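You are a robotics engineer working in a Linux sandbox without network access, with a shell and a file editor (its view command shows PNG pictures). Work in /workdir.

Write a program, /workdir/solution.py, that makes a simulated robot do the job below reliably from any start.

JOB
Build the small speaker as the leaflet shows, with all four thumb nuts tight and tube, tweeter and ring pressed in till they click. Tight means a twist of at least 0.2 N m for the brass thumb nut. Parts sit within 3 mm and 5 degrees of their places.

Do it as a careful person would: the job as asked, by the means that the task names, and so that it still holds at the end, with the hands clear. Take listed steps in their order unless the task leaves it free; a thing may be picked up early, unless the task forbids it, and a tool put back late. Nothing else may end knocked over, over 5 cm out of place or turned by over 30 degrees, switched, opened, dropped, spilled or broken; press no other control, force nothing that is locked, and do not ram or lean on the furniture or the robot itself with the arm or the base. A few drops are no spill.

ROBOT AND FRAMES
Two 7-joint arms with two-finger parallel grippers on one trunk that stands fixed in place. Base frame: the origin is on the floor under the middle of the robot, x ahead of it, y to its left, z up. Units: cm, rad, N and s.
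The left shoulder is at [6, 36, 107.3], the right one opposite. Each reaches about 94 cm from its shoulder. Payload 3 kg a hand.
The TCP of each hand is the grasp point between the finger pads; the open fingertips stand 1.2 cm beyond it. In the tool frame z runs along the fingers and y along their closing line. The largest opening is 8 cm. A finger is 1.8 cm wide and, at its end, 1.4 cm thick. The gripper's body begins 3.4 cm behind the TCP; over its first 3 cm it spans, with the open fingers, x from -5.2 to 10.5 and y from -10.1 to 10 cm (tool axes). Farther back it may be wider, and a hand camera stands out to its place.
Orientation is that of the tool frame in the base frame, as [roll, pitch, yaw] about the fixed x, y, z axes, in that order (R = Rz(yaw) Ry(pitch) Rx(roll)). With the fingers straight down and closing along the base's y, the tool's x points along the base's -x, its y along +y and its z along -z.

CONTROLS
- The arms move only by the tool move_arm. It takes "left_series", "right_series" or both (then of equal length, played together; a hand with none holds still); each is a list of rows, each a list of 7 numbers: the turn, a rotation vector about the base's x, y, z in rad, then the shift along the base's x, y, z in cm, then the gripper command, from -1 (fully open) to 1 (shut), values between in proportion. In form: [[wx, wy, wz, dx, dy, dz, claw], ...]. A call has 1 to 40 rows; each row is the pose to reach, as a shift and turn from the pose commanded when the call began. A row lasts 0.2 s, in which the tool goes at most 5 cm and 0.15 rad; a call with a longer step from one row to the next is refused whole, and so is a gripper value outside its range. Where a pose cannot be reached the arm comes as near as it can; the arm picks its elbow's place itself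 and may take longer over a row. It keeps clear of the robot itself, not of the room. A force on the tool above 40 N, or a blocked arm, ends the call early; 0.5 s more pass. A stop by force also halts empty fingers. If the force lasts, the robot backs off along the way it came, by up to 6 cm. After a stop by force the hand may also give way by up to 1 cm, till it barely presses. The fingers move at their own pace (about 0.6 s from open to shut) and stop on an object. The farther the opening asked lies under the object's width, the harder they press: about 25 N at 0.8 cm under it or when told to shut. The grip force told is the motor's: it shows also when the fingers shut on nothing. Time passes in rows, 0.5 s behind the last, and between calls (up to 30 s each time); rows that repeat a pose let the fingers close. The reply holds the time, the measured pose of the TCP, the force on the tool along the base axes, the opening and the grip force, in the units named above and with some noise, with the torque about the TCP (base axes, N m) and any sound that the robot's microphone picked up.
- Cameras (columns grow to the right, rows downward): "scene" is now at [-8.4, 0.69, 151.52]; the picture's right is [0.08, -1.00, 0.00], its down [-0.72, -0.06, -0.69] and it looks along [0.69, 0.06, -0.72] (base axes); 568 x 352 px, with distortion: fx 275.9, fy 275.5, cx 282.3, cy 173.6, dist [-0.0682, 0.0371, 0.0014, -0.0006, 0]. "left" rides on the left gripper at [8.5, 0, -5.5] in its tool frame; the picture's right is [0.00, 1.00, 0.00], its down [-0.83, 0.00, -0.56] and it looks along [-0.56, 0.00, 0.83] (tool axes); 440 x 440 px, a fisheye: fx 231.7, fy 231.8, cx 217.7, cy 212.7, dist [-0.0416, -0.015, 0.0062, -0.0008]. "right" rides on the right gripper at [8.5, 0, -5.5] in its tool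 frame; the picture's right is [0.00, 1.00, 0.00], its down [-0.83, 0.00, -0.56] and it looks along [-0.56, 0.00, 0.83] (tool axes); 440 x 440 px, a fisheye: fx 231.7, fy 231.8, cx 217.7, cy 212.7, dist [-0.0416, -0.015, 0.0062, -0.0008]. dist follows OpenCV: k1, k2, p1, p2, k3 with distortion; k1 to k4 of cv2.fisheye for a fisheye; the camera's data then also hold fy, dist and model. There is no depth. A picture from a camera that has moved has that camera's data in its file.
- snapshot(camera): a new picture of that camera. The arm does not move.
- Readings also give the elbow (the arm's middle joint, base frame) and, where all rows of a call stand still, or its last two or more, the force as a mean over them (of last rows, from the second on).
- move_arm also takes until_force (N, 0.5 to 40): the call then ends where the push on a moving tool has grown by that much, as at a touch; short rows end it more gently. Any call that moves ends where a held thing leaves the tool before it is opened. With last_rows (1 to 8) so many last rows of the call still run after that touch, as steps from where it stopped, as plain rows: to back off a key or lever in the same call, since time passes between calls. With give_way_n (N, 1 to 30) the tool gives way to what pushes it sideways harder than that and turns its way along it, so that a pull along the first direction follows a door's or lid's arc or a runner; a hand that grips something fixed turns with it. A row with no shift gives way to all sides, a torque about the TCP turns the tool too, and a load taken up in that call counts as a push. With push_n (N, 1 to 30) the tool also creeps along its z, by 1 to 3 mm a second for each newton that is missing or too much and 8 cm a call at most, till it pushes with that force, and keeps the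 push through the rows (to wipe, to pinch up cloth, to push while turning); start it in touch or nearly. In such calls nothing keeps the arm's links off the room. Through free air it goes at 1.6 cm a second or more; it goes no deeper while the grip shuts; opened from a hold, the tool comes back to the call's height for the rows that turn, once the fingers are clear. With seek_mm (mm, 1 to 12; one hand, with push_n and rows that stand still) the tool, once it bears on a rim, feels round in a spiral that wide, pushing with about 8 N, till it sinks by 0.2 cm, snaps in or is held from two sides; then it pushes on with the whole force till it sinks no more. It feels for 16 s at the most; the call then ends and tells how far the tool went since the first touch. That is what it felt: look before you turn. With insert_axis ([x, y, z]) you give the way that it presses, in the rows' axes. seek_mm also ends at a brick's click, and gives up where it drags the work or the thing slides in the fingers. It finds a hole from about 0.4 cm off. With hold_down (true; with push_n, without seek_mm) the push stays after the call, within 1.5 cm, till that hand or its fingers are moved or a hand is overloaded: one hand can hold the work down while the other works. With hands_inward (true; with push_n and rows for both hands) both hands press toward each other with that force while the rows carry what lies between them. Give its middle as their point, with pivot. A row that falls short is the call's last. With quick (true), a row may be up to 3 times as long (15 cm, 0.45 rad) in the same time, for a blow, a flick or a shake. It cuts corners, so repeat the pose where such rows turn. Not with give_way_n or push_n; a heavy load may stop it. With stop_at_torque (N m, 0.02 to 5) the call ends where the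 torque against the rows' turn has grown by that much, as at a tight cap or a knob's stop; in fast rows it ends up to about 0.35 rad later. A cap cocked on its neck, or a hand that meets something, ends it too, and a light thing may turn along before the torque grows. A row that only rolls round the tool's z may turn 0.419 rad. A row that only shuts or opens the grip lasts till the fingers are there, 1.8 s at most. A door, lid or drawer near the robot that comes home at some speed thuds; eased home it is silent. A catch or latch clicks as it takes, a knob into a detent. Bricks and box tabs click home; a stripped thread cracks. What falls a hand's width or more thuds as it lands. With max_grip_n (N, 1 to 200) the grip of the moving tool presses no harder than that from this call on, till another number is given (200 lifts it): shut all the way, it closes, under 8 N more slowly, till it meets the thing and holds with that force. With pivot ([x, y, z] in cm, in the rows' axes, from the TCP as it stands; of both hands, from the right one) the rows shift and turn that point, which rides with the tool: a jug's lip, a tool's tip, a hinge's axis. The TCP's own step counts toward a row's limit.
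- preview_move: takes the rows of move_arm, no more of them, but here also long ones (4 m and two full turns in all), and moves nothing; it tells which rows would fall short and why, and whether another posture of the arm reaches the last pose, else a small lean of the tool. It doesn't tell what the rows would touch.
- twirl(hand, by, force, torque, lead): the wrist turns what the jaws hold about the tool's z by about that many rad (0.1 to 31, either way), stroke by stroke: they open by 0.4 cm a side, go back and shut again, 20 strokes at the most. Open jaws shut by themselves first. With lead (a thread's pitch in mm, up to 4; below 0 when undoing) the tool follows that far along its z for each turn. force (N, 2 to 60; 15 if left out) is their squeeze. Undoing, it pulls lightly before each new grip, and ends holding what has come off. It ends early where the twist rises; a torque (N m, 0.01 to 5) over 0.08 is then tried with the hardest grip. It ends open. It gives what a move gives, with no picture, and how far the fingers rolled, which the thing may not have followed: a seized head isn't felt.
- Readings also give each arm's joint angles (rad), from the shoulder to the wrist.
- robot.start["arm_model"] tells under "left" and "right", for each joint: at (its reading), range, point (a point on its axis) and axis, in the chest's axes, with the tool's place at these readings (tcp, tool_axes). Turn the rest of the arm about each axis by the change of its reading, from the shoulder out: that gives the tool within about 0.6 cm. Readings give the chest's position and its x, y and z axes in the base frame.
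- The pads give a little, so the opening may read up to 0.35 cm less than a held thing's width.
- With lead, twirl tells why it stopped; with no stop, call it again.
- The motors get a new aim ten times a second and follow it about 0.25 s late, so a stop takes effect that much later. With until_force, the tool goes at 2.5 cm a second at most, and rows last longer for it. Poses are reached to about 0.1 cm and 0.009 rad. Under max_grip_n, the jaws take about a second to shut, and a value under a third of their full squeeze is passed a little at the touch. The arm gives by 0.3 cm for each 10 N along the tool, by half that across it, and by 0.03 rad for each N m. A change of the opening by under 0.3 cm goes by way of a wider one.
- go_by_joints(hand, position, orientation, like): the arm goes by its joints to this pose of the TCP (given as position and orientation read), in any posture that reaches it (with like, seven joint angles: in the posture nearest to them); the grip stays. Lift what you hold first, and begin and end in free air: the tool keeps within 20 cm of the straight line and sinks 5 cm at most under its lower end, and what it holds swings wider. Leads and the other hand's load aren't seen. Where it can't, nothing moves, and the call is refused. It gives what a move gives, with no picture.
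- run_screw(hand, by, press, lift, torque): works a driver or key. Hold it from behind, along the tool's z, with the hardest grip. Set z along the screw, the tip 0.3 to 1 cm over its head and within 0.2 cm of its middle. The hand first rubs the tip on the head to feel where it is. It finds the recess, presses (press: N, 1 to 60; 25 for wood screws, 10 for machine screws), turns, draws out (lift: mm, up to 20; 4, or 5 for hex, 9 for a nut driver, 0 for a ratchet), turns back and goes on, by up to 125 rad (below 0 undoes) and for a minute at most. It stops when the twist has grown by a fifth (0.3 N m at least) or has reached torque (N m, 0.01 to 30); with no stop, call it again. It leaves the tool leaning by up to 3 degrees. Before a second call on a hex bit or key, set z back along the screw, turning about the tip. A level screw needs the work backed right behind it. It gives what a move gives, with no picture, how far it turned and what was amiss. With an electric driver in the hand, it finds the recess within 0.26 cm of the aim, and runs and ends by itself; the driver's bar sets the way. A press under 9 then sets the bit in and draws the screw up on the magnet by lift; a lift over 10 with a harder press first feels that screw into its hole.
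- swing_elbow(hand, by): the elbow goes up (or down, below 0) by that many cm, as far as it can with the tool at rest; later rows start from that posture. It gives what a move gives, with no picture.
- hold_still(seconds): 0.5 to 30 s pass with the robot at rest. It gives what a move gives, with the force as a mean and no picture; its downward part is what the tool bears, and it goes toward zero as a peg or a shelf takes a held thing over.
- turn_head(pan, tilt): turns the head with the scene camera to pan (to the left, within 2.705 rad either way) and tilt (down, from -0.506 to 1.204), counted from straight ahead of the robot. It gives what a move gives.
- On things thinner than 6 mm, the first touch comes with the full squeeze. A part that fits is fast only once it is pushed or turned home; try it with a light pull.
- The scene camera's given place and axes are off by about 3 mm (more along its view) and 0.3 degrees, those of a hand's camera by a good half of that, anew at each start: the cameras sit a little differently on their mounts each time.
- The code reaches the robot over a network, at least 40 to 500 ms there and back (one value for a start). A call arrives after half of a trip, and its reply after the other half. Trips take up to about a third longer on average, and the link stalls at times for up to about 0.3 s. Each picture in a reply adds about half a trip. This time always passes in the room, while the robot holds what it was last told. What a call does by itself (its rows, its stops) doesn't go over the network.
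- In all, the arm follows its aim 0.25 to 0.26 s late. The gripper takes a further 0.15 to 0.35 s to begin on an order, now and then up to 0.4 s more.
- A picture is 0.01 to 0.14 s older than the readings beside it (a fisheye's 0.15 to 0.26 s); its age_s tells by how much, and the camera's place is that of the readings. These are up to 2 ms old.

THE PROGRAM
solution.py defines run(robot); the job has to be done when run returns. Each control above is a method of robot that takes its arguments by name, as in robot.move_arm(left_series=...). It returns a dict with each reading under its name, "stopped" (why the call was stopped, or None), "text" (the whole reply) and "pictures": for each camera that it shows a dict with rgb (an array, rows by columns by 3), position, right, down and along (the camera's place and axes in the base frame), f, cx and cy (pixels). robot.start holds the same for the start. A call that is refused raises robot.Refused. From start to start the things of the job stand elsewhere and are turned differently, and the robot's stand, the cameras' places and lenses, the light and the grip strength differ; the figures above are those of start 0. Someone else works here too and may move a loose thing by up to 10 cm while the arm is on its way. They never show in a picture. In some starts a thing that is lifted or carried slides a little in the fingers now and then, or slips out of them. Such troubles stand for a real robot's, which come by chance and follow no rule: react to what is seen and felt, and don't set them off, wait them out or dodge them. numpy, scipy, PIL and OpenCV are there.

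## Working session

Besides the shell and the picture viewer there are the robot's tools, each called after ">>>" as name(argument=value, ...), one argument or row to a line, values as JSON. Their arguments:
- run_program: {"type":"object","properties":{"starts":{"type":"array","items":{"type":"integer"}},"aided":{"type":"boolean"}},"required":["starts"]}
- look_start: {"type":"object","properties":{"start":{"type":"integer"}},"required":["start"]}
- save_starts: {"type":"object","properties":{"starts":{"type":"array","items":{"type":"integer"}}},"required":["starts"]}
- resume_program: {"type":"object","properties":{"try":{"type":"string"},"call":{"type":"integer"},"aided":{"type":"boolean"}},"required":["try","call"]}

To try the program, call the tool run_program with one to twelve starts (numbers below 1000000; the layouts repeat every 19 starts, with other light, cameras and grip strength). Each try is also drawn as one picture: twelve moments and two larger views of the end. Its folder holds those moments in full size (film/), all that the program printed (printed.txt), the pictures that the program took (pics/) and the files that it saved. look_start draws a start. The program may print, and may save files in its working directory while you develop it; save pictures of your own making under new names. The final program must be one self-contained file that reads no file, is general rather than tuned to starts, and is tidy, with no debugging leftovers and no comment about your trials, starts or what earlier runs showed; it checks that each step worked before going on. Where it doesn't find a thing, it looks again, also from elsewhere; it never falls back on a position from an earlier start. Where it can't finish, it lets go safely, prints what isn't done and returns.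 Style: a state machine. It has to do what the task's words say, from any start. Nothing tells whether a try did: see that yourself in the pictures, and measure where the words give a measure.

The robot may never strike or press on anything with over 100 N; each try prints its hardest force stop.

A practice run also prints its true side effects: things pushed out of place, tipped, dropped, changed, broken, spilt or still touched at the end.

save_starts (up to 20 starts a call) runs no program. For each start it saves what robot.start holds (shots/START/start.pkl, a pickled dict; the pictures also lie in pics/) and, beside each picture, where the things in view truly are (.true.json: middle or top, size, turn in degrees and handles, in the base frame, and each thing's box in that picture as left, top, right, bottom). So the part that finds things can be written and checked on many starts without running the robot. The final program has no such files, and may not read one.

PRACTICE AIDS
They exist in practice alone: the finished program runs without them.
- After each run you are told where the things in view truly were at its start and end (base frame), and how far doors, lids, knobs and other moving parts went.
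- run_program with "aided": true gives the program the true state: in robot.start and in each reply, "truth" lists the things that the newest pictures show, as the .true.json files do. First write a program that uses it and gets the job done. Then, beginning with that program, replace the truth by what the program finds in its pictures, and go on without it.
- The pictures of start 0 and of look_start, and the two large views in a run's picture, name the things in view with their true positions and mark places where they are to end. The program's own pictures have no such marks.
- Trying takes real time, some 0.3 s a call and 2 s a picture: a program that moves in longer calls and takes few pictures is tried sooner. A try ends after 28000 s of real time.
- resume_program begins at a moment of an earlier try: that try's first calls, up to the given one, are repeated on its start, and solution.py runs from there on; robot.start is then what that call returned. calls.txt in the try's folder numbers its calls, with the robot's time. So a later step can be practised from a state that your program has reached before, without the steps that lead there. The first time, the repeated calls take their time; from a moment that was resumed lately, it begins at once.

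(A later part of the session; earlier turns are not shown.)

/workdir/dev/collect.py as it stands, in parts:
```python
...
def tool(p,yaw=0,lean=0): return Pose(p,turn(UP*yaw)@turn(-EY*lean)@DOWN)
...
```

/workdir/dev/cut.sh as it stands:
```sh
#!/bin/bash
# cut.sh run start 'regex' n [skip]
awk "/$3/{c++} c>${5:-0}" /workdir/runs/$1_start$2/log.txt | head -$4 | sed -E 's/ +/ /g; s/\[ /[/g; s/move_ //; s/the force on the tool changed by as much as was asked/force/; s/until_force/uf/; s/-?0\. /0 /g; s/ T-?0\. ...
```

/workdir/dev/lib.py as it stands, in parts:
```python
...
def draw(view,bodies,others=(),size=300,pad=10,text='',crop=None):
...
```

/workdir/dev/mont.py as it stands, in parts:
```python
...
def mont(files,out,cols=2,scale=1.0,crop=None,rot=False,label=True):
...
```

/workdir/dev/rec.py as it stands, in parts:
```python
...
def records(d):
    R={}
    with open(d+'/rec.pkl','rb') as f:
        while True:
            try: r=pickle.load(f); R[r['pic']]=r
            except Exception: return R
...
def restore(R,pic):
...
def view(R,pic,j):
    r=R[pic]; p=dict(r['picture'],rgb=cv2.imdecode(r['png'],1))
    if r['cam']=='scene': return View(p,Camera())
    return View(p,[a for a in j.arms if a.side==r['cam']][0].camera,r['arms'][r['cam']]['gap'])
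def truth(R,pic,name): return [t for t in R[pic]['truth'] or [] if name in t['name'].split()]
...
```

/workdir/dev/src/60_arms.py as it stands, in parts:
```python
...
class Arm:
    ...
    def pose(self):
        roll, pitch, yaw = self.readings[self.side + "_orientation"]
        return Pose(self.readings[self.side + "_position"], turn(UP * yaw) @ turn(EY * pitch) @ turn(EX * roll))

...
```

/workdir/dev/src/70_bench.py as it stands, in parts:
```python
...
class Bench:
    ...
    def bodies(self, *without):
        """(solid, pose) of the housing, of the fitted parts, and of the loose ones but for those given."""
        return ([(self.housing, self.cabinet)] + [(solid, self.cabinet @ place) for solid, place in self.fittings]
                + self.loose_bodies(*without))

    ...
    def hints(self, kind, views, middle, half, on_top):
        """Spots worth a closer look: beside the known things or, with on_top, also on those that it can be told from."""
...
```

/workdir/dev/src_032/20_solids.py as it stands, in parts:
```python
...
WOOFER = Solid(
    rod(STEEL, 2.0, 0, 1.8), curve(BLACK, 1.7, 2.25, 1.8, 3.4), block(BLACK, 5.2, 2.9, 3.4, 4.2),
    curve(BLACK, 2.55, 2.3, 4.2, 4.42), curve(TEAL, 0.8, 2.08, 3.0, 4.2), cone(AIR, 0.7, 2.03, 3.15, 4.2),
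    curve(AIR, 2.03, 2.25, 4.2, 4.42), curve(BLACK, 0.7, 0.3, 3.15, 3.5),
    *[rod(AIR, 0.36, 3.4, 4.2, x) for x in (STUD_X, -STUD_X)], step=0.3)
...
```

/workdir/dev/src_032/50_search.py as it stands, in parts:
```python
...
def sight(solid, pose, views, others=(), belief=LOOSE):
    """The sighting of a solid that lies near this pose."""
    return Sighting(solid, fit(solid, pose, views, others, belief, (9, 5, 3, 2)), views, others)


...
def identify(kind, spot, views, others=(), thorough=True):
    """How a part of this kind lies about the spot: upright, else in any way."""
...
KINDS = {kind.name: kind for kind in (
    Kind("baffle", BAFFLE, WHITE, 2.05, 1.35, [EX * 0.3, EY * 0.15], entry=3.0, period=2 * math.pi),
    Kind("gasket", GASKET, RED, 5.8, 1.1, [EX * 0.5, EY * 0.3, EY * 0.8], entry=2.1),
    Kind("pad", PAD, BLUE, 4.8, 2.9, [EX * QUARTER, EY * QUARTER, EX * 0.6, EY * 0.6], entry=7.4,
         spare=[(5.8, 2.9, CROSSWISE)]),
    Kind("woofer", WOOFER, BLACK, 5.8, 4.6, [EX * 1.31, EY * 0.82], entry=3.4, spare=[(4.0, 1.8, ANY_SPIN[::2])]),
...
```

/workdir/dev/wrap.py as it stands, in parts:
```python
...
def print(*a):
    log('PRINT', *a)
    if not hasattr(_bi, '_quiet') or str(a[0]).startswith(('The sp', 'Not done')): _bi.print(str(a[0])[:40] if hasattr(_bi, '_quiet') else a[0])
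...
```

```bash
cd /workdir && W=165 dev/cut.sh 035 305 'sight True woofer.*tilt76' 75 | grep -vE "pic [0-9]+|follow"; grep -n "WOOFER = " -A12 dev/src/20_solids.py; grep -n "def hand_blocks" -A16 dev/src/*.py | cut -d- -f3-
```

```text
 sight True woofer [86.81 -33.87 75.86] yaw145 tilt76.4 ERR [-0.05 -0.01 0.08] tilt 76 dyaw -0
 grasp right [87.26 -33.23 76.87] lean,yaw 0.19 -0.14 0.96 open 5.8 direct False cost 8.15 woofer
== pick [right woofer] t675 cpu86
 335 t678 r[2][0 0 0 0.13 0.23 -2.02 -0.45] -> [87.02 -33.53 79.85] F[0.5 -0.7 0 ] gap5.76/0 j7 -0.93 sp5 
 336 t680 r[6][0 0 0 0.21 0.29 -2.96 -0.45] uf=4 -> [87.22 -33.31 76.88] F[-0.6 -0.3 -0.4] gap5.76/0 j7 -0.94 sp4 
 337 t682 r[1][0 0 0 0 0 0 1.] -> [87.21 -33.33 76.88] F[0 -0.7 0.1] gap4.15/23 j7 -0.94 sp4 
 338 t683 r[3][0 0 0 -0.05 -0.09 2.01 1. ] -> [87.23 -33.35 78.79] F[0.6 0.4 -1.8] gap4.15/23 j7 -0.94 sp5 
== set_down [right woofer] t683 cpu86
 load woofer [86.75 -34. 77.79] yaw145 tilt71.4 ERR [-0.14 -0.2 0.2 ] tilt 76 dyaw -0 held [1.03 0.02 0.77] [-1. -0.01 -0.08]
 340 t690 r[18][0.09 -0.43 -1.46 -24.35 6.21 -0.08 1. ] -> [62.83 -27. 78.77] F[-0.7 0.7 -1.5] gap4.15/23 j7 1.04 sp18 
 341 t691 r[2][0 0 0 0 -0.01 -0.64 1. ] uf=4 -> [62.88 -27.13 78.11] F[0 0.5 -3. ] gap4.15/23 j7 1.04 sp18 
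 342 t693 r[7][0 0 0 0 0 -2. 1.] uf=3 -> [62.97 -27.03 76.62] F[-0.3 0.2 -2.7] gap4.15/23 j7 1.06 sp19 STOP stopped in row 7 (right hand): force; the commanded pose 
 343 t694 r[1][0 0 0 0 0 0 -0.41] -> [62.97 -27.03 76.62] F[-0.5 -0.1 -0.3] gap5.65/0 j7 1.06 sp19 
 344 t697 r[9][0 0 0 -2.43 1.56 3.89 -0.41] -> [60.45 -25.53 80.48] F[-0.3 1.6 0.2] gap5.65/0 j7 1.04 sp19 
== choose [right woofer] t697 cpu88
 345 t700 r[13][0.17 0.63 0.5 -18.44 -14.44 27.49 -0.41] -> [42.03 -40.07 107.89] F[0.3 0.7 -0.6] gap5.65/0 j7 -0.51 sp15 
 346 t705 go_by hand=right position=[42.03, -40.07, 107.89] orientation=[3.14, 0.002, -3.141] like=[-0.1, -0.6, 0.0, 2.6, 0.0, 1.1, -0.1] -> [41.99 -40.08 107.88] F[
 grasp right [65.64 -28.33 78.51] lean,yaw 0.09 0.71 1.18 open 7.6 direct False cost 5.62 woofer
== locate [right woofer] t705 cpu88
 347 t710 r[14][0 0 0.28 24.03 12.97 -21.82 -1. ] -> [66.09 -26.96 86.05] F[0.3 0.5 0.9] gap7.99/0 j7 -0.08 sp1 
 349 t714 r[14][0.4 0.62 0.86 1.22 -1.49 -2.15 -1. ] -> [67.26 -28.59 84.02] F[-0.5 0.4 -0.2] gap7.99/0 j7 -1.03 sp4 
 350 t715 r[3][0 0 0 0 0.02 -1.04 -1. ] uf=4 -> [67.26 -28.53 82.85] F[-0.3 0.4 -0.4] gap7.99/0 j7 -1.03 sp4 
 sight True woofer [63.48 -27.4 75.78] yaw61 tilt76.1 ERR [-0.05 -0.05 0.01] tilt 76 dyaw -0
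 grasp right [64.43 -27.93 76.81] lean,yaw 0.08 0.13 -0.51 open 5.8 direct False cost 5.93 woofer
 352 t722 r[19][-0.71 -0.3 -1.57 -2.51 0.41 -0.37 -1. ] -> [64.74 -28.18 82.58] F[0.2 0.5 -0.2] gap7.99/0 j7 0.52 sp0 
 353 t722 r[2][0 0 0 0 0.01 -0.75 -1. ] uf=4 -> [64.76 -28.14 81.81] F[0.3 0.4 0.3] gap7.99/0 j7 0.52 sp0 
 sight True woofer [63.47 -27.37 75.76] yaw60 tilt76.2 ERR [-0.06 -0.03 -0.01] tilt 76 dyaw -1
 grasp right [64.42 -27.91 76.79] lean,yaw 0.08 0.13 -0.52 open 5.8 direct False cost 5.73 woofer
== pick [right woofer] t722 cpu92
 355 t726 r[2][0 0 0 -0.14 0.1 -2.01 -0.45] -> [64.66 -28.02 79.77] F[0.2 -0.6 -0.6] gap5.79/0 j7 0.52 sp0 
 356 t728 r[6][0 0 0 -0.2 0.11 -2.98 -0.45] uf=4 -> [64.38 -27.97 76.83] F[-0.2 -0.6 0.7] gap5.79/0 j7 0.51 sp0 
 357 t730 r[1][0 0 0 0 0 0 1.] -> [64.38 -27.95 76.83] F[0.7 0.6 -0.8] gap4.16/23 j7 0.51 sp0 
 358 t731 r[3][0 0 0 -0.04 -0.03 2.04 1. ] -> [64.38 -27.96 78.81] F[-0.6 -0.1 -2.3] gap4.16/23 j7 0.51 sp0 
== set_down [right woofer] t731 cpu92
 load woofer [63.68 -27.57 77.7 ] yaw61 tilt76.2 ERR [0.25 -0.13 -0.07] tilt 76 dyaw -0 held [0.62 -0.01 1.22] [-0.92 0 -0.38]
 360 t735 r[8][-0.36 -0.63 -0.01 -1.59 -3.6 -0.02 1. ] -> [62.74 -31.52 78.76] F[0.4 0.5 -2.3] gap4.16/23 j7 1.01 sp15 
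 361 t736 r[2][0 0 0 0.01 0 -0.9 1. ] uf=4 -> [62.8 -31.57 77.9 ] F[0.6 0.9 -2.3] gap4.16/23 j7 1.01 sp16 
 362 t738 r[7][0 0 0 0 0 -2. 1.] uf=3 -> [62.79 -31.67 76.41] F[0 0.5 -2.2] gap4.16/23 j7 1.02 sp16 STOP stopped in row 7 (right hand): force; the commanded pose now
 363 t739 r[1][0 0 0 0 0 0 -0.42] -> [62.82 -31.6 76.4 ] F[0.7 -0.3 0 ] gap5.67/0 j7 1.02 sp16 
 364 t742 r[10][0 0 0 -2.56 1.46 4.55 -0.42] -> [60.25 -30.1 81. ] F[-0.2 -0.6 0.5] gap5.67/0 j7 0.99 sp16 
== choose [right woofer] t742 cpu93
 365 t745 r[12][0.15 0.57 0.51 -18.23 -9.91 27.03 -0.42] -> [41.97 -39.97 107.99] F[-0.1 0.1 0.4] gap5.67/0 j7 -0.52 sp15 
 366 t752 go_by hand=right position=[41.97, -39.97, 107.99] orientation=[3.14, 0.0, -3.138] like=[-0.1, -0.6, 0.0, 2.6, 0.0, 1.1, -0.1] -> [41.97 -39.92 107.99] F[0.
 grasp right [65.16 -33.05 78.85] lean,yaw 0.3 0.52 1.04 open 7.6 direct True cost 0.45 woofer
== locate [right woofer] t752 cpu94
 367 t756 r[14][0 0 0.14 24. 7.83 -21.9 -1. ] -> [66.01 -32.21 85.94] F[1. 0.2 -1. ] gap7.97/0 j7 -0.04 sp1 
 369 t760 r[15][0.51 0.35 0.87 0.39 -1.6 -2.56 -1. ] -> [66.29 -33.71 83.6 ] F[-0.2 -0.7 0.4] gap7.97/0 j7 -1.08 sp6 
 sight True woofer [63.93 -32.34 75.78] yaw65 tilt76.1 ERR [-0.03 0.05 0.02] tilt 76 dyaw -0
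 grasp right [64.91 -32.8 76.82] lean,yaw 0.06 0.14 -0.44 open 5.8 direct False cost 5.90 woofer
 371 t766 r[16][-0.67 -0.05 -1.39 -1.1 0.78 -0.98 -1. ] -> [65.21 -33.04 82.53] F[0.8 0 0.3] gap7.97/0 j7 0.40 sp0 
 372 t767 r[2][0 0 0 0.01 0.02 -0.74 -1. ] uf=4 -> [65.22 -32.99 81.81] F[0.5 -0.1 0.1] gap7.97/0 j7 0.40 sp0 
 sight True woofer [63.92 -32.33 75.8 ] yaw65 tilt76.2 ERR [-0.04 0.05 0.02] tilt 76 dyaw -0
 grasp right [64.91 -32.8 76.83] lean,yaw 0.06 0.14 -0.44 open 5.8 direct False cost 5.70 woofer
== pick [right woofer] t767 cpu96
 374 t769 r[2][0 0 0 -0.13 0.07 -1.98 -0.45] -> [65.08 -32.85 79.81] F[-0.3 -0.5 -0.1] gap5.77/0 j7 0.40 sp0 
 375 t771 r[6][0 0 0 -0.2 0.09 -2.98 -0.45] uf=4 -> [64.98 -32.78 76.96] F[-1. -0.4 1.1] T0.06 gap5.77/0 j7 0.39 sp0 
 376 t773 r[1][0 0 0 0 0 0 1.] -> [64.96 -32.79 76.94] F[0.2 1.6 0.1] gap4.16/23 j7 0.39 sp0 
 377 t774 r[3][0 0 0 0.04 0 2.1 1. ] -> [64.96 -32.77 78.94] F[-0.3 0.7 -1.8] gap4.16/23 j7 0.39 sp0 
== set_down [right woofer] t774 cpu96
 load woofer [64.17 -32.41 77.74] yaw65 tilt76.4 ERR [0.21 -0.12 -0.14] tilt 76 dyaw -0 held [0.67 -0.01 1.32] [-0.92 0 -0.38]
 379 t778 r[8][-0.34 -0.65 -0.08 -2.18 -3.26 0 1. ] -> [62.86 -36.05 78.89] F[0 0.4 -3. ] gap4.16/24 j7 0.88 sp14 
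163:WOOFER = Solid(
164-    rod(STEEL, 2.0, 0, 1.8), curve(BLACK, 1.7, 2.25, 1.8, 3.4), block(BLACK, 5.2, 2.9, 3.4, 4.2),
165-    curve(BLACK, 2.55, 2.3, 4.2, 4.42), curve(TEAL, 0.8, 2.08, 3.0, 4.2), cone(AIR, 0.7, 2.03, 3.15, 4.2),
166-    curve(AIR, 2.03, 2.25, 4.2, 4.42), curve(BLACK, 0.7, 0.3, 3.15, 3.5),
167-    *[rod(AIR, 0.36, 3.4, 4.2, x) for x in (STUD_X, -STUD_X)], step=0.3)
168-NUT = Solid(rod(BRASS, 0.75, 0, 0.35), rod(BRASS, 1.2, 0.35, 1.38), rod(AIR, 0.3, 0, 1.38), step=0.15)
169-TUBE = Solid(
170-    rod(GREY, 1.27, 0, 3.6), rod(GREY, 1.79, 3.6, 4.47), rod(AIR, 1.02, 0, 3.8), curve(AIR, 1.02, 1.5, 3.8, 4.47),
171-    step=0.2, faintness=2.5)
172-TWEETER = Solid(
173-    rod(STEEL, 1.45, 0, 1.6), rod(BLACK, 2.3, 1.6, 2.45), rod(BLACK, 1.22, 2.45, 3.15),
174-    cone(STEEL, 1.03, 0.99, 3.15, 3.21), curve(STEEL, 0.99, 0.7, 3.21, 3.52), curve(STEEL, 0.7, 0.1, 3.52, 3.7),
175-    step=0.2)
dev/src/20_solids.py:179:def hand_blocks(gap):
    """The hand at this opening as blocks in the tool frame: fingers first, then body, camera and wrist."""
    finger = [(0.9, 0.0, 1.4, -0.7, 1.2), (1.0, 0.7, 1.95, -1.5, -0.7), (1.05, 1.2, 2.5, -2.3, -1.5),
              (1.05, 0.8, 2.6, -3.4, -2.3)]
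    return [block(BLACK, hx, (y1 - y0) / 2, z0, z1, 0, side * (gap + y0 + y1) / 2)
            for hx, y0, y1, z0, z1 in finger for side in (1, -1)] + [
        block(WHITE, 1.7, 10.1, -4.0, -3.4), block(WHITE, 2.7, 10.2, -10.0, -3.9),
        block(BLACK, 1.4, 1.8, -8.3, -4.5, -3.8), block(BLACK, 1.7, 1.5, -8.6, -4.9, 9.3),
        block(BLACK, 2.7, 0.8, -10.0, -7.0, 5.3), block(WHITE, 5.0, 5.0, -24.0, -10.0)]
```

```bash
cd /workdir && W=150 dev/cut.sh 035 313 'FORCED side' 330 1 | grep -E "sight|load|grasp|PRINT|part |== (search|review|slide)" | head -42; echo ------; W=150 dev/cut.sh 035 5002 'FORCED side' 260 1 | grep -E "sight|load|grasp|PRINT|part |== (search|review|slide)| pic " | tr '\n' ';' | sed -E 's/; [0-9]+ pic ([0-9]+) [a-z]+/ p\1/g' | tr ';' '\n' | head -40
```

```text
PRINT FORCED side
== search [right woofer] t498 cpu66
 part woofer [78.77 -37.66 75.94] yaw122 tilt76.5
 grasp right [79.7 -37.08 76.96] lean,yaw -0.08 0.13 0.56 open 5.8 direct False cost 5.90 woofer
 sight True woofer [78.79 -37.61 75.82] yaw122 tilt76.6 ERR [0.01 0.02 0.03] tilt 76 dyaw -0
 grasp right [79.72 -37.03 76.84] lean,yaw -0.08 0.14 0.56 open 5.8 direct False cost 5.70 woofer
 load woofer [78.55 -37.74 78.05] yaw122 tilt74.9 ERR [-0.24 -0.12 0.22] tilt 76 dyaw -0 held [1.05 0.01 0.87] [-0.91 -0.01 -0.41]
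 grasp right [52.13 -23.82 78.81] lean,yaw 0.3 0.52 1.04 open 7.6 direct True cost 0.47 woofer
 sight False 
PRINT right woofer: the woofer is not where it was
== search [right woofer] t555 cpu72
 part woofer [51.4 -23.41 75.92] yaw61 tilt76.1
 grasp right [52.36 -23.93 76.95] lean,yaw 0.07 0.13 -0.51 open 4.8 direct False cost 7.51 woofer SHIFT [1.5 -0.02 0 ] BLOCK []
== slide_cabinet [right woofer] t563 cpu75
 grasp right [52.36 -23.93 76.95] lean,yaw 0.07 0.13 -0.51 open 5.8 direct False cost 6.45 woofer
 sight True woofer [51.39 -23.43 75.86] yaw61 tilt76.4 ERR [-0.02 0.03 0.08] tilt 76 dyaw 0
 grasp right [52.36 -23.96 76.89] lean,yaw 0.08 0.14 -0.5 open 5.8 direct False cost 6.26 woofer
 load woofer [51.29 -23.44 77.81] yaw61 tilt76.7 ERR [-0.03 0.02 0.11] tilt 76 dyaw -0 held [0.91 0.01 1.1 ] [-0.92 0 -0.38]
 grasp right [54.63 -37.94 78.8 ] lean,yaw 0.52 0.3 0.52 open 7.6 direct True cost 0.66 woofer
 sight True woofer [53.36 -36.78 75.55] yaw39 tilt61.4 ERR [0.05 -0.09 0 ] tilt 61 dyaw -16
 grasp right [53.7 -37.52 76.81] lean,yaw 0.01 -0.19 -0.9 open 5.8 direct False cost 6.18 woofer
 sight True woofer [53.36 -36.77 75.56] yaw39 tilt61.6 ERR [0.04 -0.09 0.01] tilt 61 dyaw -16
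 grasp right [53.7 -37.51 76.82] lean,yaw 0.01 -0.19 -0.9 open 5.8 direct False cost 5.98 woofer
 load woofer [53.41 -36.92 77.64] yaw38 tilt61.8 ERR [-0.02 -0.05 0.08] tilt 62 dyaw -17 held [0.75 0.02 1.21] [-0.92 0 -0.38]
 grasp right [53.7 -25.4 78.8] lean,yaw 0.3 0.52 1.04 open 7.6 direct True cost 0.47 woofer
 sight True woofer [52.79 -24.74 75.82] yaw61 tilt76.2 ERR [-0.03 0.03 0.04] tilt 76 dyaw 0
 grasp right [53.75 -25.27 76.84] lean,yaw 0.07 0.13 -0.5 open 4.8 direct False cost 7.57 woofer SHIFT [1.5 -0.01 0 ] BLOCK []
 grasp right [53.75 -25.27 76.84] lean,yaw 0.07 0.13 -0.5 open 4.8 direct False cost 7.57 woofer SHIFT [1.5 -0.01 0 ] BLOCK []
== slide_cabinet [right woofer] t672 cpu90
 grasp right [53.75 -25.27 76.84] lean,yaw 0.07 0.13 -0.5 open 5.8 direct False cost 6.45 woofer
 sight True woofer [52.75 -24.78 75.87] yaw61 tilt76.4 ERR [-0.06 -0.01 0.09] tilt 76 dyaw 0
 grasp right [53.72 -25.3 76.9 ] lean,yaw 0.07 0.14 -0.5 open 5.8 direct False cost 6.25 woofer
 load woofer [52.83 -24.82 77.77] yaw61 tilt76.4 ERR [0.11 -0.04 -0.01] tilt 76 dyaw 0 held [0.85 0.02 1.11] [-0.92 0 -0.38]
 grasp right [52.16 -22.43 78.84] lean,yaw 0.3 0.52 1.05 open 7.6 direct True cost 2.48 woofer
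 sight True woofer [50.92 -21.56 75.82] yaw60 tilt76.3 ERR [0.08 0.06 0.05] tilt 76 dyaw -0
 grasp right [51.86 -22.11 76.85] lean,yaw 0.08 0.13 -0.53 open 5.8 direct False cost 5.97 woofer
 sight True woofer [50.92 -21.56 75.82] yaw60 tilt76.2 ERR [0.07 0.06 0.04] tilt 76 dyaw -0
 grasp right [51.86 -22.11 76.85] lean,yaw 0.08 0.13 -0.53 open 5.8 direct False cost 5.77 woofer
 load woofer [50.96 -21.61 77.85] yaw60 tilt76.3 ERR [0.11 0.01 -0.03] tilt 76 dyaw 1 held [0.82 0.01 1.12] [-0.92 0 -0.38]
 grasp right [56.18 -33.42 78.81] lean,yaw 0.52 0.3 0.52 open 7.6 direct True cost 0.41 woofer
 sight True woofer [55.63 -32.29 75.8 ] yaw30 tilt76.2 ERR [0.02 -0.04 0.02] tilt 76 dyaw -1
 grasp right [56.18 -33.23 76.83] lean,yaw 0.13 0.08 -1.04 open 5.8 direct False cost 5.94 woofer
------
PRINT FORCED side
== search [right woofer] t494 cpu79 p68 p69
 part woofer None
== search [right woofer] t500 cpu83 p70 p71 p72 p73 p74 p75
 part woofer [86.65 -13.11 78.84] yaw-89 tilt166.6
 grasp right [86.71 -13.31 78.62] lean,yaw 0.29 -0.22 1.62 open 4.8 direct False cost 12.94 woofer SHIFT [-0.39 11.49 0 ] BLOCK []
== slide_cabinet [right woofer] t520 cpu109 p76 p77
 grasp right [86.72 -13.41 78.58] lean,yaw 0.42 -0.21 1.64 open 5.8 direct False cost 11.05 woofer p78 p79
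 sight False 
PRINT right woofer: the woofer is not where it was
== search [right woofer] t572 cpu112 p80 p81 p82 p83 p84 p85
 part woofer [42.29 -7.68 75.13] yaw107 tilt48.7
 grasp right [43.1 -4.32 78.16] lean,yaw -0.83 0.2 1.7 open 7.6 direct True cost 0.93 woofer p86 p87
 sight False 
PRINT right woofer: the woofer is not where it was
== review [right woofer] t617 cpu126 p88 p89 p90
== search [right woofer] t630 cpu128 p91 p92
 part woofer None
== search [right woofer] t637 cpu134 p93 p94 p95 p96 p97 p98 p99 p100 p101 p102 p103 p104
PRINT right woofer: a woofer is nowhere to be seen
== review [right woofer] t725 cpu176 p105 p106 p107
== search [right woofer] t737 cpu177 p108 p109 p110 p111 p112 p113
 part woofer [83.38 -33.58 75.31] yaw162 tilt47.2
 grasp right [80.22 -32.38 78.44] lean,yaw -0.29 -0.77 2.81 open 7.6 direct True cost 0.92 woofer p114 p115
 sight True woofer [83.49 -33.53 75.22] yaw161 tilt46.1 ERR [-0.11 0 -0.05] tilt 46 dyaw 0
 grasp right [80.36 -32.43 78.41] lean,yaw -0.27 -0.76 2.81 open 7.6 direct True cost 0.68 woofer p116
 load woofer [75.14 -5.92 83.96] yaw0 tilt0.2 ERR [0.03 0.08 0.07] tilt 1 dyaw 0 held [0.06 0.01 4.67] [0 0 -1.] p117
 grasp left [81.31 41.06 75.4 ] lean,yaw -0.51 -0.13 -1.31 open 5.4 direct False cost 5.64 tube p118 p119
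 sight True tube [82.55 36.69 74.29] yaw93 tilt81.9 ERR [0.01 0.01 0 ] tilt 82 dyaw -13
 grasp left [81.22 41.1 75.59] lean,yaw -0.49 -0.15 -1.28 open 5.4 direct False cost 5.43 tube p120
 load tube [82.57 36.82 76.29] yaw105 tilt81.8 ERR [0.04 0.04 0.01] tilt 82 dyaw -1 held [-3.38 0.02 3.47] [0.79 0 -0.61]
 grasp left [61.59 27.86 78.88] lean,yaw -0.0 0.0 -0.01 open 5.4 direct True cost 0.04 tube p121 p122
 sight True tube [61.42 27.79 73.83] yaw180 tilt0.0 ERR [-0.08 -0.01 0.06] tilt 0 dyaw 4
 grasp left [61.42 27.79 78.88] lean,yaw 0.0 0.0 -0.14 open 5.4 direct True cost -0.17 tube
PRINT FORCED tube
PRINT tube: the tube slipped out of the fingers
== search [tube] t852 cpu189 p123 p124
 part tube [61.45 27.75 73.77] yaw0 tilt1.0
 grasp left [61.38 27.71 78.82] lean,yaw 0.01 -0.02 -0.28 open 5.4 direct True cost 0.04 tube p125 p126
 sight True tube [61.35 27.74 73.83] yaw0 tilt0.0 ERR [-0.05 -0.06 0.06] tilt 0 dyaw 4
```

```bash
cd /workdir && cat dev/rec.py; cat dev/lib.py; cat dev/mont.py; cat dev/t_right.py
```

```text
"""Load what wrap.py recorded: R=records(folder); job,view=restore(R,pic)"""
from lib import *
def records(d):
    R={}
    with open(d+'/rec.pkl','rb') as f:
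        while True:
            try: r=pickle.load(f); R[r['pic']]=r
            except Exception: return R
def P_(x): return None if x is None else Pose(*x)
class _Rob: start={s+k:[0,0,0] for s in ("left","right") for k in ("_position","_orientation")}
def restore(R,pic):
    r=R[pic]; j=Job(_Rob()); b=j.bench; b.mat=P_(r['mat']); b.cabinet=P_(r['cabinet'])
    for s,d in zip(b.steps,r['done']): s.done=d
    b.parts=[]
    for n,p in r['parts']: q=Part(KINDS[n]); q.pose=P_(p); b.parts.append(q)
    j.part=None if r['part'] is None else b.parts[r['part']]; j.step=next((s for s in b.steps if not s.done),None)
    for a in j.arms:
        d=r['arms'][a.side]; a.camera.seat=P_(d['seat']); a.camera.white=d['white']; P=P_(d['pose']); Rm=P.R
        j.readings.update({a.side+'_position':P.p,a.side+'_orientation':[math.atan2(Rm[2,1],Rm[2,2]),-math.asin(Rm[2,0]),P.yaw],a.side+'_finger_gap':d['gap'],a.side+'_elbow':a.shoulder})
        if d['held']: a.held=P_(d['held']); a.load=j.part
        if a.side==r['arm']: j.arm=a
    return j
def view(R,pic,j):
    r=R[pic]; p=dict(r['picture'],rgb=cv2.imdecode(r['png'],1))
    if r['cam']=='scene': return View(p,Camera())
    return View(p,[a for a in j.arms if a.side==r['cam']][0].camera,r['arms'][r['cam']]['gap'])
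def truth(R,pic,name): return [t for t in R[pic]['truth'] or [] if name in t['name'].split()]
import re
def sightings(d,name,state='locate'):
    """pic lists of each sight_part of this kind"""
    out=[];last=[]
    for l in open(d+'/log.txt'):
        m=re.match(r'\s+\d+ pic (\d+)',l)
        if m: last.append(int(m[1]))
        if l.startswith('=='): st=l.split()[1]; last=[]
        if 'sight True '+name in l and st==state: out.append(last[:])
    return out
import glob as _g, pickle, time
exec(compile(''.join(open(f).read() for f in sorted(_g.glob('/workdir/dev/src/*.py'))),'SRC','exec'))
np.set_printoptions(precision=3,suppress=True,linewidth=200)
from scipy.spatial.transform import Rotation
from mont import mont
def draw(view,bodies,others=(),size=300,pad=10,text='',crop=None):
    T=[Trace(view,s,p,others).measure(2) for s,p in bodies]
    px=view.project(bodies[0][1](bodies[0][0].creases[0])); px=np.clip(px,0,view.rgb.shape[1::-1]); c=(px.min(0)+px.max(0))/2; h=(px.max(0)-px.min(0)).max()/2+pad
    if crop: c=np.array(crop[:2]);h=crop[2]
    k=size/2/h*(-1 if view.fisheye else 1); M=np.array([[k,0,size/2-k*c[0]],[0,k,size/2-k*c[1]]])
    im=cv2.warpAffine((255*(view.rgb[:,:,::-1]/255)**0.75).astype(np.uint8),M,(size,size),flags=cv2.INTER_CUBIC)
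    for t in T:
        for q,s in zip(t.pixels@M[:,:2].T+M[:,2],t.support()):
            u,v=int(round(q[0])),int(round(q[1]))
            if 0<=u<size and 0<=v<size: im[v:v+2,u:u+1]=(0,255,0) if s>0.4 else (255,0,255)
    cv2.putText(im,text,(2,11),0,0.4,(0,255,255))
    return im
import sys, cv2, numpy as np
def mont(files,out,cols=2,scale=1.0,crop=None,rot=False,label=True):
    ims=[]
    for f in files:
        im=cv2.imread(f) if isinstance(f,str) else f
        if crop: im=im[crop[1]:crop[3],crop[0]:crop[2]]
        if rot: im=im[::-1,::-1]
        im=cv2.resize(im,None,fx=scale,fy=scale,interpolation=cv2.INTER_CUBIC if scale>=1 else cv2.INTER_AREA)
        if label and isinstance(f,str): cv2.putText(im,'/'.join(f.split('/')[-3:]).replace('/pics',''),(3,12),0,0.4,(0,255,255),1)
        ims.append(im)
    h=max(i.shape[0] for i in ims); w=max(i.shape[1] for i in ims)
    rows=(len(ims)+cols-1)//cols
    M=np.zeros((rows*h,cols*w,3),np.uint8)
    for k,i in enumerate(ims): M[k//cols*h:k//cols*h+i.shape[0],k%cols*w:k%cols*w+i.shape[1]]=i
    cv2.imwrite(out,M)
if __name__=='__main__':
    import argparse
    a=argparse.ArgumentParser(); a.add_argument('files',nargs='+'); a.add_argument('-o',default='/tmp/m.png'); a.add_argument('-c',type=int,default=2); a.add_argument('-s',type=float,default=1); a.add_argument('-k',default=None); a.add_argument('-r',action='store_true')
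    g=a.parse_args(); mont(g.files,g.o,min(g.c,len(g.files)),g.s,[int(x) for x in g.k.split(',')] if g.k else None,g.r)
"""t_right.py seed0 seed1 [kinds]: one step with its part dropped in a random pose"""
import sys; ARGS=sys.argv[1:]
exec(open('/workdir/dev/fake.py').read().split("if __name__")[0])
class Stop(BaseException): pass
J=[]; names=ARGS[2:] or ['board','pad','gasket','woofer','nut','tube','tweeter','ring','baffle']
for seed in range(int(ARGS[0]),int(ARGS[1])):
    name=names[seed%len(names)]; d=f'/tmp/fake/r{seed}'; os.makedirs(d,exist_ok=True); os.chdir(d)
    f=Fake(seed,[]); f.W=[]; rng=f.rng; steps=leaflet(); k=int(rng.choice([i for i,s in enumerate(steps) if s.kind.name==name]))
    f.cab.pose=f.cab.pose.shifted(-EX*min(5,max(0,f.cab.pose.p[0]-74)))
    for st in steps[:k]:
        b=[b for b in f.B if b.solid is st.kind.solid and not b.fixed][0]; b.pose=f.cab.pose@st.place; b.fixed=True; b.turns=50; b.snapped=True
    b=[b for b in f.B if b.solid is steps[k].kind.solid and not b.fixed][0]
    while True:
        at=b.pose.p+(f.cab.pose(steps[k].place.p)-b.pose.p)*rng.uniform(0,1); spot=at+rng.normal(0,3,3)*[1,1,0]
        if (abs(f.cab.pose.local(spot))[:2]>CABINET.high[:2]+(b.solid.high[:2] if name=='baffle' else b.solid.radius)).any() and (abs(f.mat.pose.local(spot))[:2]<TABLE-2).all(): break
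    q=rng.normal(size=3); R=turn(unit(q)*rng.uniform(0.5,3.14)) if name!='baffle' else turn(UP*rng.normal(0,0.1))@b.pose.R
    if os.environ.get('FLIP'): R=turn(UP*rng.uniform(0,6))@turn(EX*3.1)
    if os.environ.get('INSIDE'): R=turn(UP*rng.uniform(0,6))@turn(EX*math.pi*(seed%2)); spot=f.cab.pose([rng.uniform(-.8,.8),rng.choice([-1,1])*rng.uniform(3,5.5),3])
    b.pose=Pose(spot-R@b.solid.middle,R); f.drop(b); tilt=math.degrees(b.pose.tilt)
    def find_bench(self):
        J[:]=[self]; be=self.bench; be.mat=f.mat.pose; be.cabinet=f.cab.pose; be.parts=[]
        for s in be.steps[:k]: s.done=True
        for o in f.B[1:]:
            if not o.fixed:
                p=Part([x for x in KINDS.values() if x.solid is o.solid][0]); be.parts.append(p)
                if o is b: p.last_seen=at+UP*10
                else: p.pose=o.pose
        for arm in self.arms[::-1]: arm.move(arm.pose.at_height(max(arm.pose.p[2], 100)), arm.rest)
        return self.choose
    Job.find_bench=find_bench
    if not hasattr(Job,'_c'):
        _choose=Job.choose; Job._c=1
        Job.choose=lambda self: None if self.bench.steps[k].done and (b.fixed or name!='nut') else _choose(self)
    out=[]; 
    def print(*a): log('PRINT',*a); out.append(str(a[0]).split(': ')[-1].replace('the ','')[:400] if not str(a[0]).startswith('Not done') else 'NOT DONE')
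    run(f); L=open('log.txt').read()
    _bi.print(seed,name,'tilt%.0f'%tilt,'ok' if J[0].bench.steps[k].done else 'FAIL','' if b.fixed else 'other','sd%d'%L.count('== set_down'),f.W or '',';'.join('%s*%d'%(x,len(list(g))) for x,g in itertools.groupby(out[:-2])),out[-1].split(' calls')[0],flush=True)
```

```bash
cd /workdir/dev && export OMP_NUM_THREADS=1 && cat > t_g.py <<'EOF'
from rec import *
R=records('/workdir/runs/035_start5002'); j=restore(R,69); b=j.bench; vs=[view(R,k,j) for k in (68,69)]
T=restore(R,114).part.pose; print(truth(R,69,'woofer'))
spot=vs[-1].tool([5,0,16]); print('spot',spot)
K=KINDS['woofer']
s=sight(WOOFER,T,vs,b.bodies()); print('true',s.middle,s.edges,s.colour,s.shown,s.score)
for on_top in (0,1):
    H=b.hints(K,vs,spot,15,on_top); print(on_top,len(H),np.array(H[:11]).round(1).tolist())
    for h in H[:3]:
        q=identify(K,h,vs,b.bodies(),False); print('  ',h,q.middle,'tilt %.0f e%.2f c%.2f sc%.0f'%(math.degrees(q.pose.tilt),q.edges,q.colour,q.score))
mont([draw(view(R,k,j),[(WOOFER,s.pose)],size=380,pad=70) for k in (68,69,71)],'/tmp/m.png',3)
EOF
python t_g.py
```

```text
[{'name': 'small woofer', 'centre': [75.2, 0.1, 81.8], 'size': [5.8, 10.4, 4.5], 'yaw': -88.0, 'tilt': 0, 'foot_top_z': [79.6, 84.1]}, {'name': 'small woofer', 'centre': [82.1, -33.0, 76.8], 'size': [5.8, 10.4, 4.5], 'yaw': 71.0, 'tilt': 46, 'foot_top_z': [71.5, 82.1]}]
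spot [ 84.139 -34.209  74.625]
true [ 82.015 -32.926  76.574] 0.4658935759048656 0.4883849557522124 2.0 20.989905789181318
0 2 [[80.6, -33.2, 73.8], [84.0, -21.7, 73.8]]
   [ 80.629 -33.245  73.831] [ 81.99  -32.905  76.498] tilt 44 e0.46 c0.49 sc21
   [ 84.011 -21.71   73.831] [ 83.08  -19.668  75.169] tilt 57 e0.11 c0.76 sc-14
1 2 [[80.6, -33.2, 73.8], [83.5, -21.7, 73.8]]
   [ 80.629 -33.245  73.831] [ 81.99  -32.905  76.498] tilt 44 e0.46 c0.49 sc21
   [ 83.511 -21.715  73.831] [ 83.398 -19.781  76.199] tilt 44 e0.04 c0.63 sc-35
```

View /tmp/m.png

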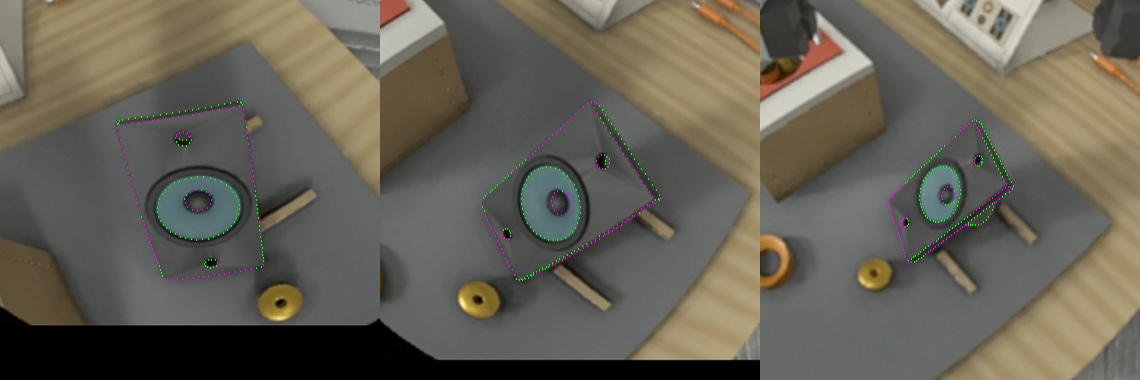

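```bash
cd /workdir/dev && sed -n 1,168p src/30_views.py; sed -n 1,12p src/20_solids.py; sed -n 135,162p src/20_solids.py
```

```text
# ---------------------------------------------------------------- pictures

CAMERA_PITCH = math.atan2(8.5, 12.5)
CAMERA_MOUNT = Pose([8.5, 0, -5.5], turn(-EY * CAMERA_PITCH) @ turn(UP * math.pi / 2))

VIVID = (BLUE, RED, TEAL, BRASS, ORANGE, OCHRE, YELLOW)
# Mean and spread of each stuff's tones (see View.raw_tones).
TONES = {
    WOOD: ((4.6, 0.195, 0.355), (0.45, 0.03, 0.045)), STEEL: ((4.85, 0.01, 0.03), (0.35, 0.035, 0.06)),
    WHITE: ((5.2, 0.02, 0.06), (0.22, 0.02, 0.025)), BLACK: ((3.78, 0.0, 0.0), (0.19, 0.035, 0.04)),
    BLUE: ((4.15, -0.17, -0.14), (0.35, 0.04, 0.04)), RED: ((4.52, 0.77, 0.25), (0.25, 0.07, 0.045)),
    TEAL: ((4.34, -0.27, -0.04), (0.28, 0.045, 0.03)), BRASS: ((4.66, 0.255, 0.95), (0.35, 0.045, 0.17)),
    ORANGE: ((4.8, 0.44, 0.85), (0.28, 0.05, 0.2)), GREY: ((4.2, -0.01, 0.0), (0.42, 0.03, 0.045)),
    OCHRE: ((4.55, 0.24, 0.65), (0.3, 0.03, 0.09)), YELLOW: ((4.85, 0.19, 1.08), (0.28, 0.03, 0.17)),
    COPPER: ((4.1, 0.66, 0.95), (0.25, 0.12, 0.25)), FELT: ((4.38, -0.015, -0.01), (0.22, 0.022, 0.022)),
    PINE: ((4.8, 0.145, 0.315), (0.28, 0.025, 0.035)),
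}


def sample(image, pixels, smooth=cv2.INTER_LINEAR):
    """The image's values at an array of (column, row) places."""
    places = pixels.reshape(-1, 2).astype(np.float32)
    padded = np.resize(places, (len(places) // 1024 + 1, 1024, 2)) if len(places) else np.zeros((1, 1, 2), np.float32)
    values = cv2.remap(image, padded, None, smooth)
    return values.reshape(-1, *image.shape[2:])[:len(places)].reshape(*pixels.shape[:-1], *image.shape[2:])


def look_up(layers, layer, pixels):
    rows, columns = layers.shape[1:]
    places = (pixels + 0.5).astype(np.int32)
    return layers[layer, places[..., 1].clip(0, rows - 1), places[..., 0].clip(0, columns - 1)]


class Camera:
    """What has been learnt of one camera: how it sits on its mount, and its colour cast."""

    def __init__(self):
        self.seat = Pose()
        self.white = np.zeros(3)
        self.masks = {}


class View:
    """One picture with its geometry."""

    def __init__(self, picture, camera, gap=None):
        self.camera = camera
        self.rgb = np.asarray(picture["rgb"], np.uint8)
        u, _, vt = np.linalg.svd(np.array([picture["right"], picture["down"], picture["along"]], float).T)
        self.told = Pose(picture["position"], u @ vt)
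        self.tool = self.told @ CAMERA_MOUNT.inverse()
        self.focus = np.array([picture["f"], picture.get("fy", picture["f"])], float)
        self.centre = np.array([picture["cx"], picture["cy"]], float)
        self.k = np.append(np.array(picture.get("dist", []), float), np.zeros(5))
        self.fisheye = picture.get("model") == "fisheye"
        self.free = self._free_pixels(gap)
        self._slopes = {}
        self._odds = None
        self._gaps = None

    @property
    def pose(self):
        return self.told @ self.camera.seat

    def _distort(self, q):
        k = self.k
        if self.fisheye:
            r = np.hypot(q[..., 0], q[..., 1]) + 1e-12
            t = np.minimum(np.arctan2(r, q[..., 2]), 1.5)
            s = t * t
            return q[..., :2] * (t * (1 + s * (k[0] + s * (k[1] + s * (k[2] + s * k[3])))) / r)[..., None]
        x, y = (np.clip(q[..., i] / np.maximum(q[..., 2], 1e-3), -2, 2) for i in (0, 1))
        s = x * x + y * y
        g = 1 + s * (k[0] + s * (k[1] + s * k[4]))
        return np.stack([x * g + 2 * k[2] * x * y + k[3] * (s + 2 * x * x),
                         y * g + k[2] * (s + 2 * y * y) + 2 * k[3] * x * y], -1)

    def project(self, points):
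        return self._distort(self.pose.local(points)) * self.focus + self.centre

    def _own_rays(self, pixels):
        goal = (np.asarray(pixels, float) - self.centre) / self.focus
        m = goal.copy()
        for _ in range(7):
            t = np.linalg.norm(m, axis=-1, keepdims=True) + 1e-12
            q = np.concatenate([m * np.sin(t) / t, np.cos(t)] if self.fisheye else [m, 1 + 0 * t], -1)
            m += goal - self._distort(q)
        return unit(q)

    def rays(self, pixels):
        return self._own_rays(pixels) @ self.pose.R.T

    def _free_pixels(self, gap):
        """1 where the picture shows the room, 0 on the robot's own hand and outside the lens."""
        key = None if gap is None else round(gap * 5)
        if key not in self.camera.masks:
            rows, columns = self.rgb.shape[:2]
            free = np.zeros((rows, columns), np.uint8)
            free[3:-3, 3:-3] = 1
            if gap is not None:
                pixels = np.stack(np.meshgrid(np.arange(0.5, columns, 2), np.arange(0.5, rows, 2)), -1)
                rays = self._own_rays(pixels).reshape(-1, 3)
                depth, _ = Solid(*hand_blocks(gap)[:10]).cast(CAMERA_MOUNT.p, rays @ CAMERA_MOUNT.R.T)
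                clear = (np.isinf(depth) & (rays[:, 2] > 0.5)).reshape(pixels.shape[:2]).astype(np.uint8)
                free &= cv2.erode(cv2.resize(clear, (columns, rows)), np.ones((11, 11), np.uint8))
            self.camera.masks[key] = free
        return self.camera.masks[key]

    def shows(self, points, others=()):
        """Which of the points are in the picture and not hidden by the other (solid, pose) pairs."""
        seen = sample(self.free, self.project(points), cv2.INTER_NEAREST) > 0
        eye = self.pose.p
        far = np.linalg.norm(points - eye, axis=1)
        rays = (points - eye) / far[:, None]
        for solid, pose in others:
            middle = pose(solid.middle) - eye
            along = np.clip(rays @ middle, 0, far)
            near = seen & (np.linalg.norm(rays * along[:, None] - middle, axis=1) < solid.radius)
            if near.any():
                seen[near] = solid.cast(pose.local(eye), rays[near] @ pose.R)[0] > far[near] - 0.3
        return seen

    def slopes(self, gamma=2.2):
        """Gradients of the light along the columns and the rows, and the light itself."""
        if gamma not in self._slopes:
            light = cv2.GaussianBlur((self.rgb.astype(np.float32) / 255) ** gamma, (0, 0), 0.6)
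            light = cv2.transform(light, np.array([[0.35, 0.5, 0.15], [1, -1, 0], [0.5, 0.5, -1]]))
            gradients = [cv2.Scharr(light, cv2.CV_32F, *order, scale=1 / 32) for order in ((1, 0), (0, 1))]
            self._slopes[gamma] = [*gradients, light[..., 0] + 0.01]
        return self._slopes[gamma]

    def raw_tones(self):
        """Log brightness, red over green, and green over blue."""
        r, g, b = cv2.split(np.log(cv2.GaussianBlur(self.rgb.astype(np.float32), (0, 0), 0.7) + 12))
        return cv2.merge([(r + g) / 2, r - g, g - b])

    @property
    def odds(self):
        """For each stuff and pixel, how far the colour speaks for it against the background: -100 to 100."""
        if self._odds is None:
            tones = cv2.split(self.raw_tones() - self.camera.white.astype(np.float32))

            def likeness(stuff):
                mean, spread = TONES[stuff]
                return -3 * np.log1p(sum(((t - m) / s) ** 2 for t, m, s in zip(tones, mean, spread)) / 5)

            rest = np.maximum.reduce([likeness(stuff) for stuff in (FELT, PINE, WOOD, WHITE)])
            self._odds = np.zeros((len(TONES) + 1, *self.free.shape), np.int8)
            for stuff in TONES:
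                self._odds[stuff] = np.clip(likeness(stuff) - np.maximum(rest, -4.5) + 0.5, -2, 2) * 50 * self.free
        return self._odds

    @property
    def gaps(self):
        """For each of eight directions and each pixel, the distance to the nearest such edge, in quarter pixels."""
        if self._gaps is None:
            gx, gy, light = self.slopes()
            gain = (3000 / light ** 0.75)[..., None]
            edges = cv2.Canny((gx * gain).astype(np.int16), (gy * gain).astype(np.int16), 55, 90, L2gradient=True) > 0
            doubled = np.arctan2(2 * (gx * gy).sum(2), (gx * gx - gy * gy).sum(2))
            self._gaps = np.zeros((8, *edges.shape), np.uint8)
            for k in range(8):
                chosen = edges & (np.cos(doubled - k * math.pi / 4) > 0.72)
                far = cv2.distanceTransform((~chosen).astype(np.uint8), cv2.DIST_L2, 3)
                self._gaps[k] = np.where(self.free, np.minimum(far * 4, 254), 255)
        return self._gaps


# ---------------------------------------------------------------- shapes of the things

(AIR, WOOD, STEEL, WHITE, BLACK, BLUE, RED, TEAL, BRASS, ORANGE, GREY, OCHRE, YELLOW, COPPER,
 FELT, PINE) = range(16)


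def block(stuff, half_x, half_y, z0, z1, x=0.0, y=0.0):
    return 0, stuff, x, y, z0, z1, half_x, half_y


def cone(stuff, r0, r1, z0, z1, x=0.0, y=0.0):
    return 1, stuff, x, y, z0, z1, r0, r1


STUD_X, BAY_Y, PEG_Y = 4.1, 8.5, 2.4
TUBE_X, TWEETER_X = -2.9, 2.37
FLOOR, RIM, STUD_TOP = 1.2, 8.0, 11.0
STUDS = [(x * STUD_X, y * BAY_Y) for y in (1, -1) for x in (1, -1)]

CABINET = Solid(
    block(WOOD, 6.25, 14, 0, RIM), block(AIR, 5.05, 12.8, FLOOR, RIM),
    *[block(WOOD, 0.875, 1.0, FLOOR, RIM, math.copysign(4.175, x), y) for x, y in STUDS],
    *[rod(STEEL, 0.3, RIM, STUD_TOP, x, y) for x, y in STUDS],
    *[rod(BLACK, 0.5, FLOOR, 1.6, 0, y) for y in (PEG_Y, -PEG_Y)],
    *[rod(STEEL, 0.2, 1.6, 2.3, 0, y) for y in (PEG_Y, -PEG_Y)], step=0.6, rounding=0.1)
MAT = Solid(
    block(FELT, 17.6, 38.0, -0.8, 0), *[block(WOOD, 5.65, 0.5, 0, 0.7, -10.2, y) for y in (4.2, -4.2)],
    *[block(WOOD, 0.35, 2.0, 0, 0.7, x, y) for x in (5.15, 11.45) for y in (32.5, -32.5)], step=1.2)
BAFFLE = Solid(
    block(WHITE, 6.25, 14, 0, 0.9), rod(AIR, 1.52, 0, 0.9, TWEETER_X), rod(AIR, 1.33, 0, 0.9, TUBE_X),
    *[rod(AIR, 2.37, 0, 0.9, 0, y) for y in (BAY_Y, -BAY_Y)],
    *[rod(AIR, 0.35, 0, 0.9, x, y) for x, y in STUDS], step=0.4)
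BOARD = Solid(
    block(OCHRE, 2.9, 3.0, 0, 0.14), *[rod(AIR, 0.24, 0, 0.14, 0, y) for y in (PEG_Y, -PEG_Y)],
    *[block(YELLOW, 0.45, 1.25, 0.14, 0.96, x) for x in (2.2, -2.2)],
    rod(BLACK, 1.3, 0.14, 0.3), rod(COPPER, 1.2, 0.3, 1.7), rod(BLACK, 1.3, 1.7, 1.83))
PAD = Solid(block(BLUE, 2.85, 2.38, 0, 2.47), step=0.3, rounding=0.27, gamma=1.2)
GASKET = Solid(
    block(RED, 5.2, 2.89, 0, 0.25), rod(AIR, 2.39, 0, 0.25), *[rod(AIR, 0.36, 0, 0.25, x) for x in (STUD_X, -STUD_X)],
    step=0.3)
```

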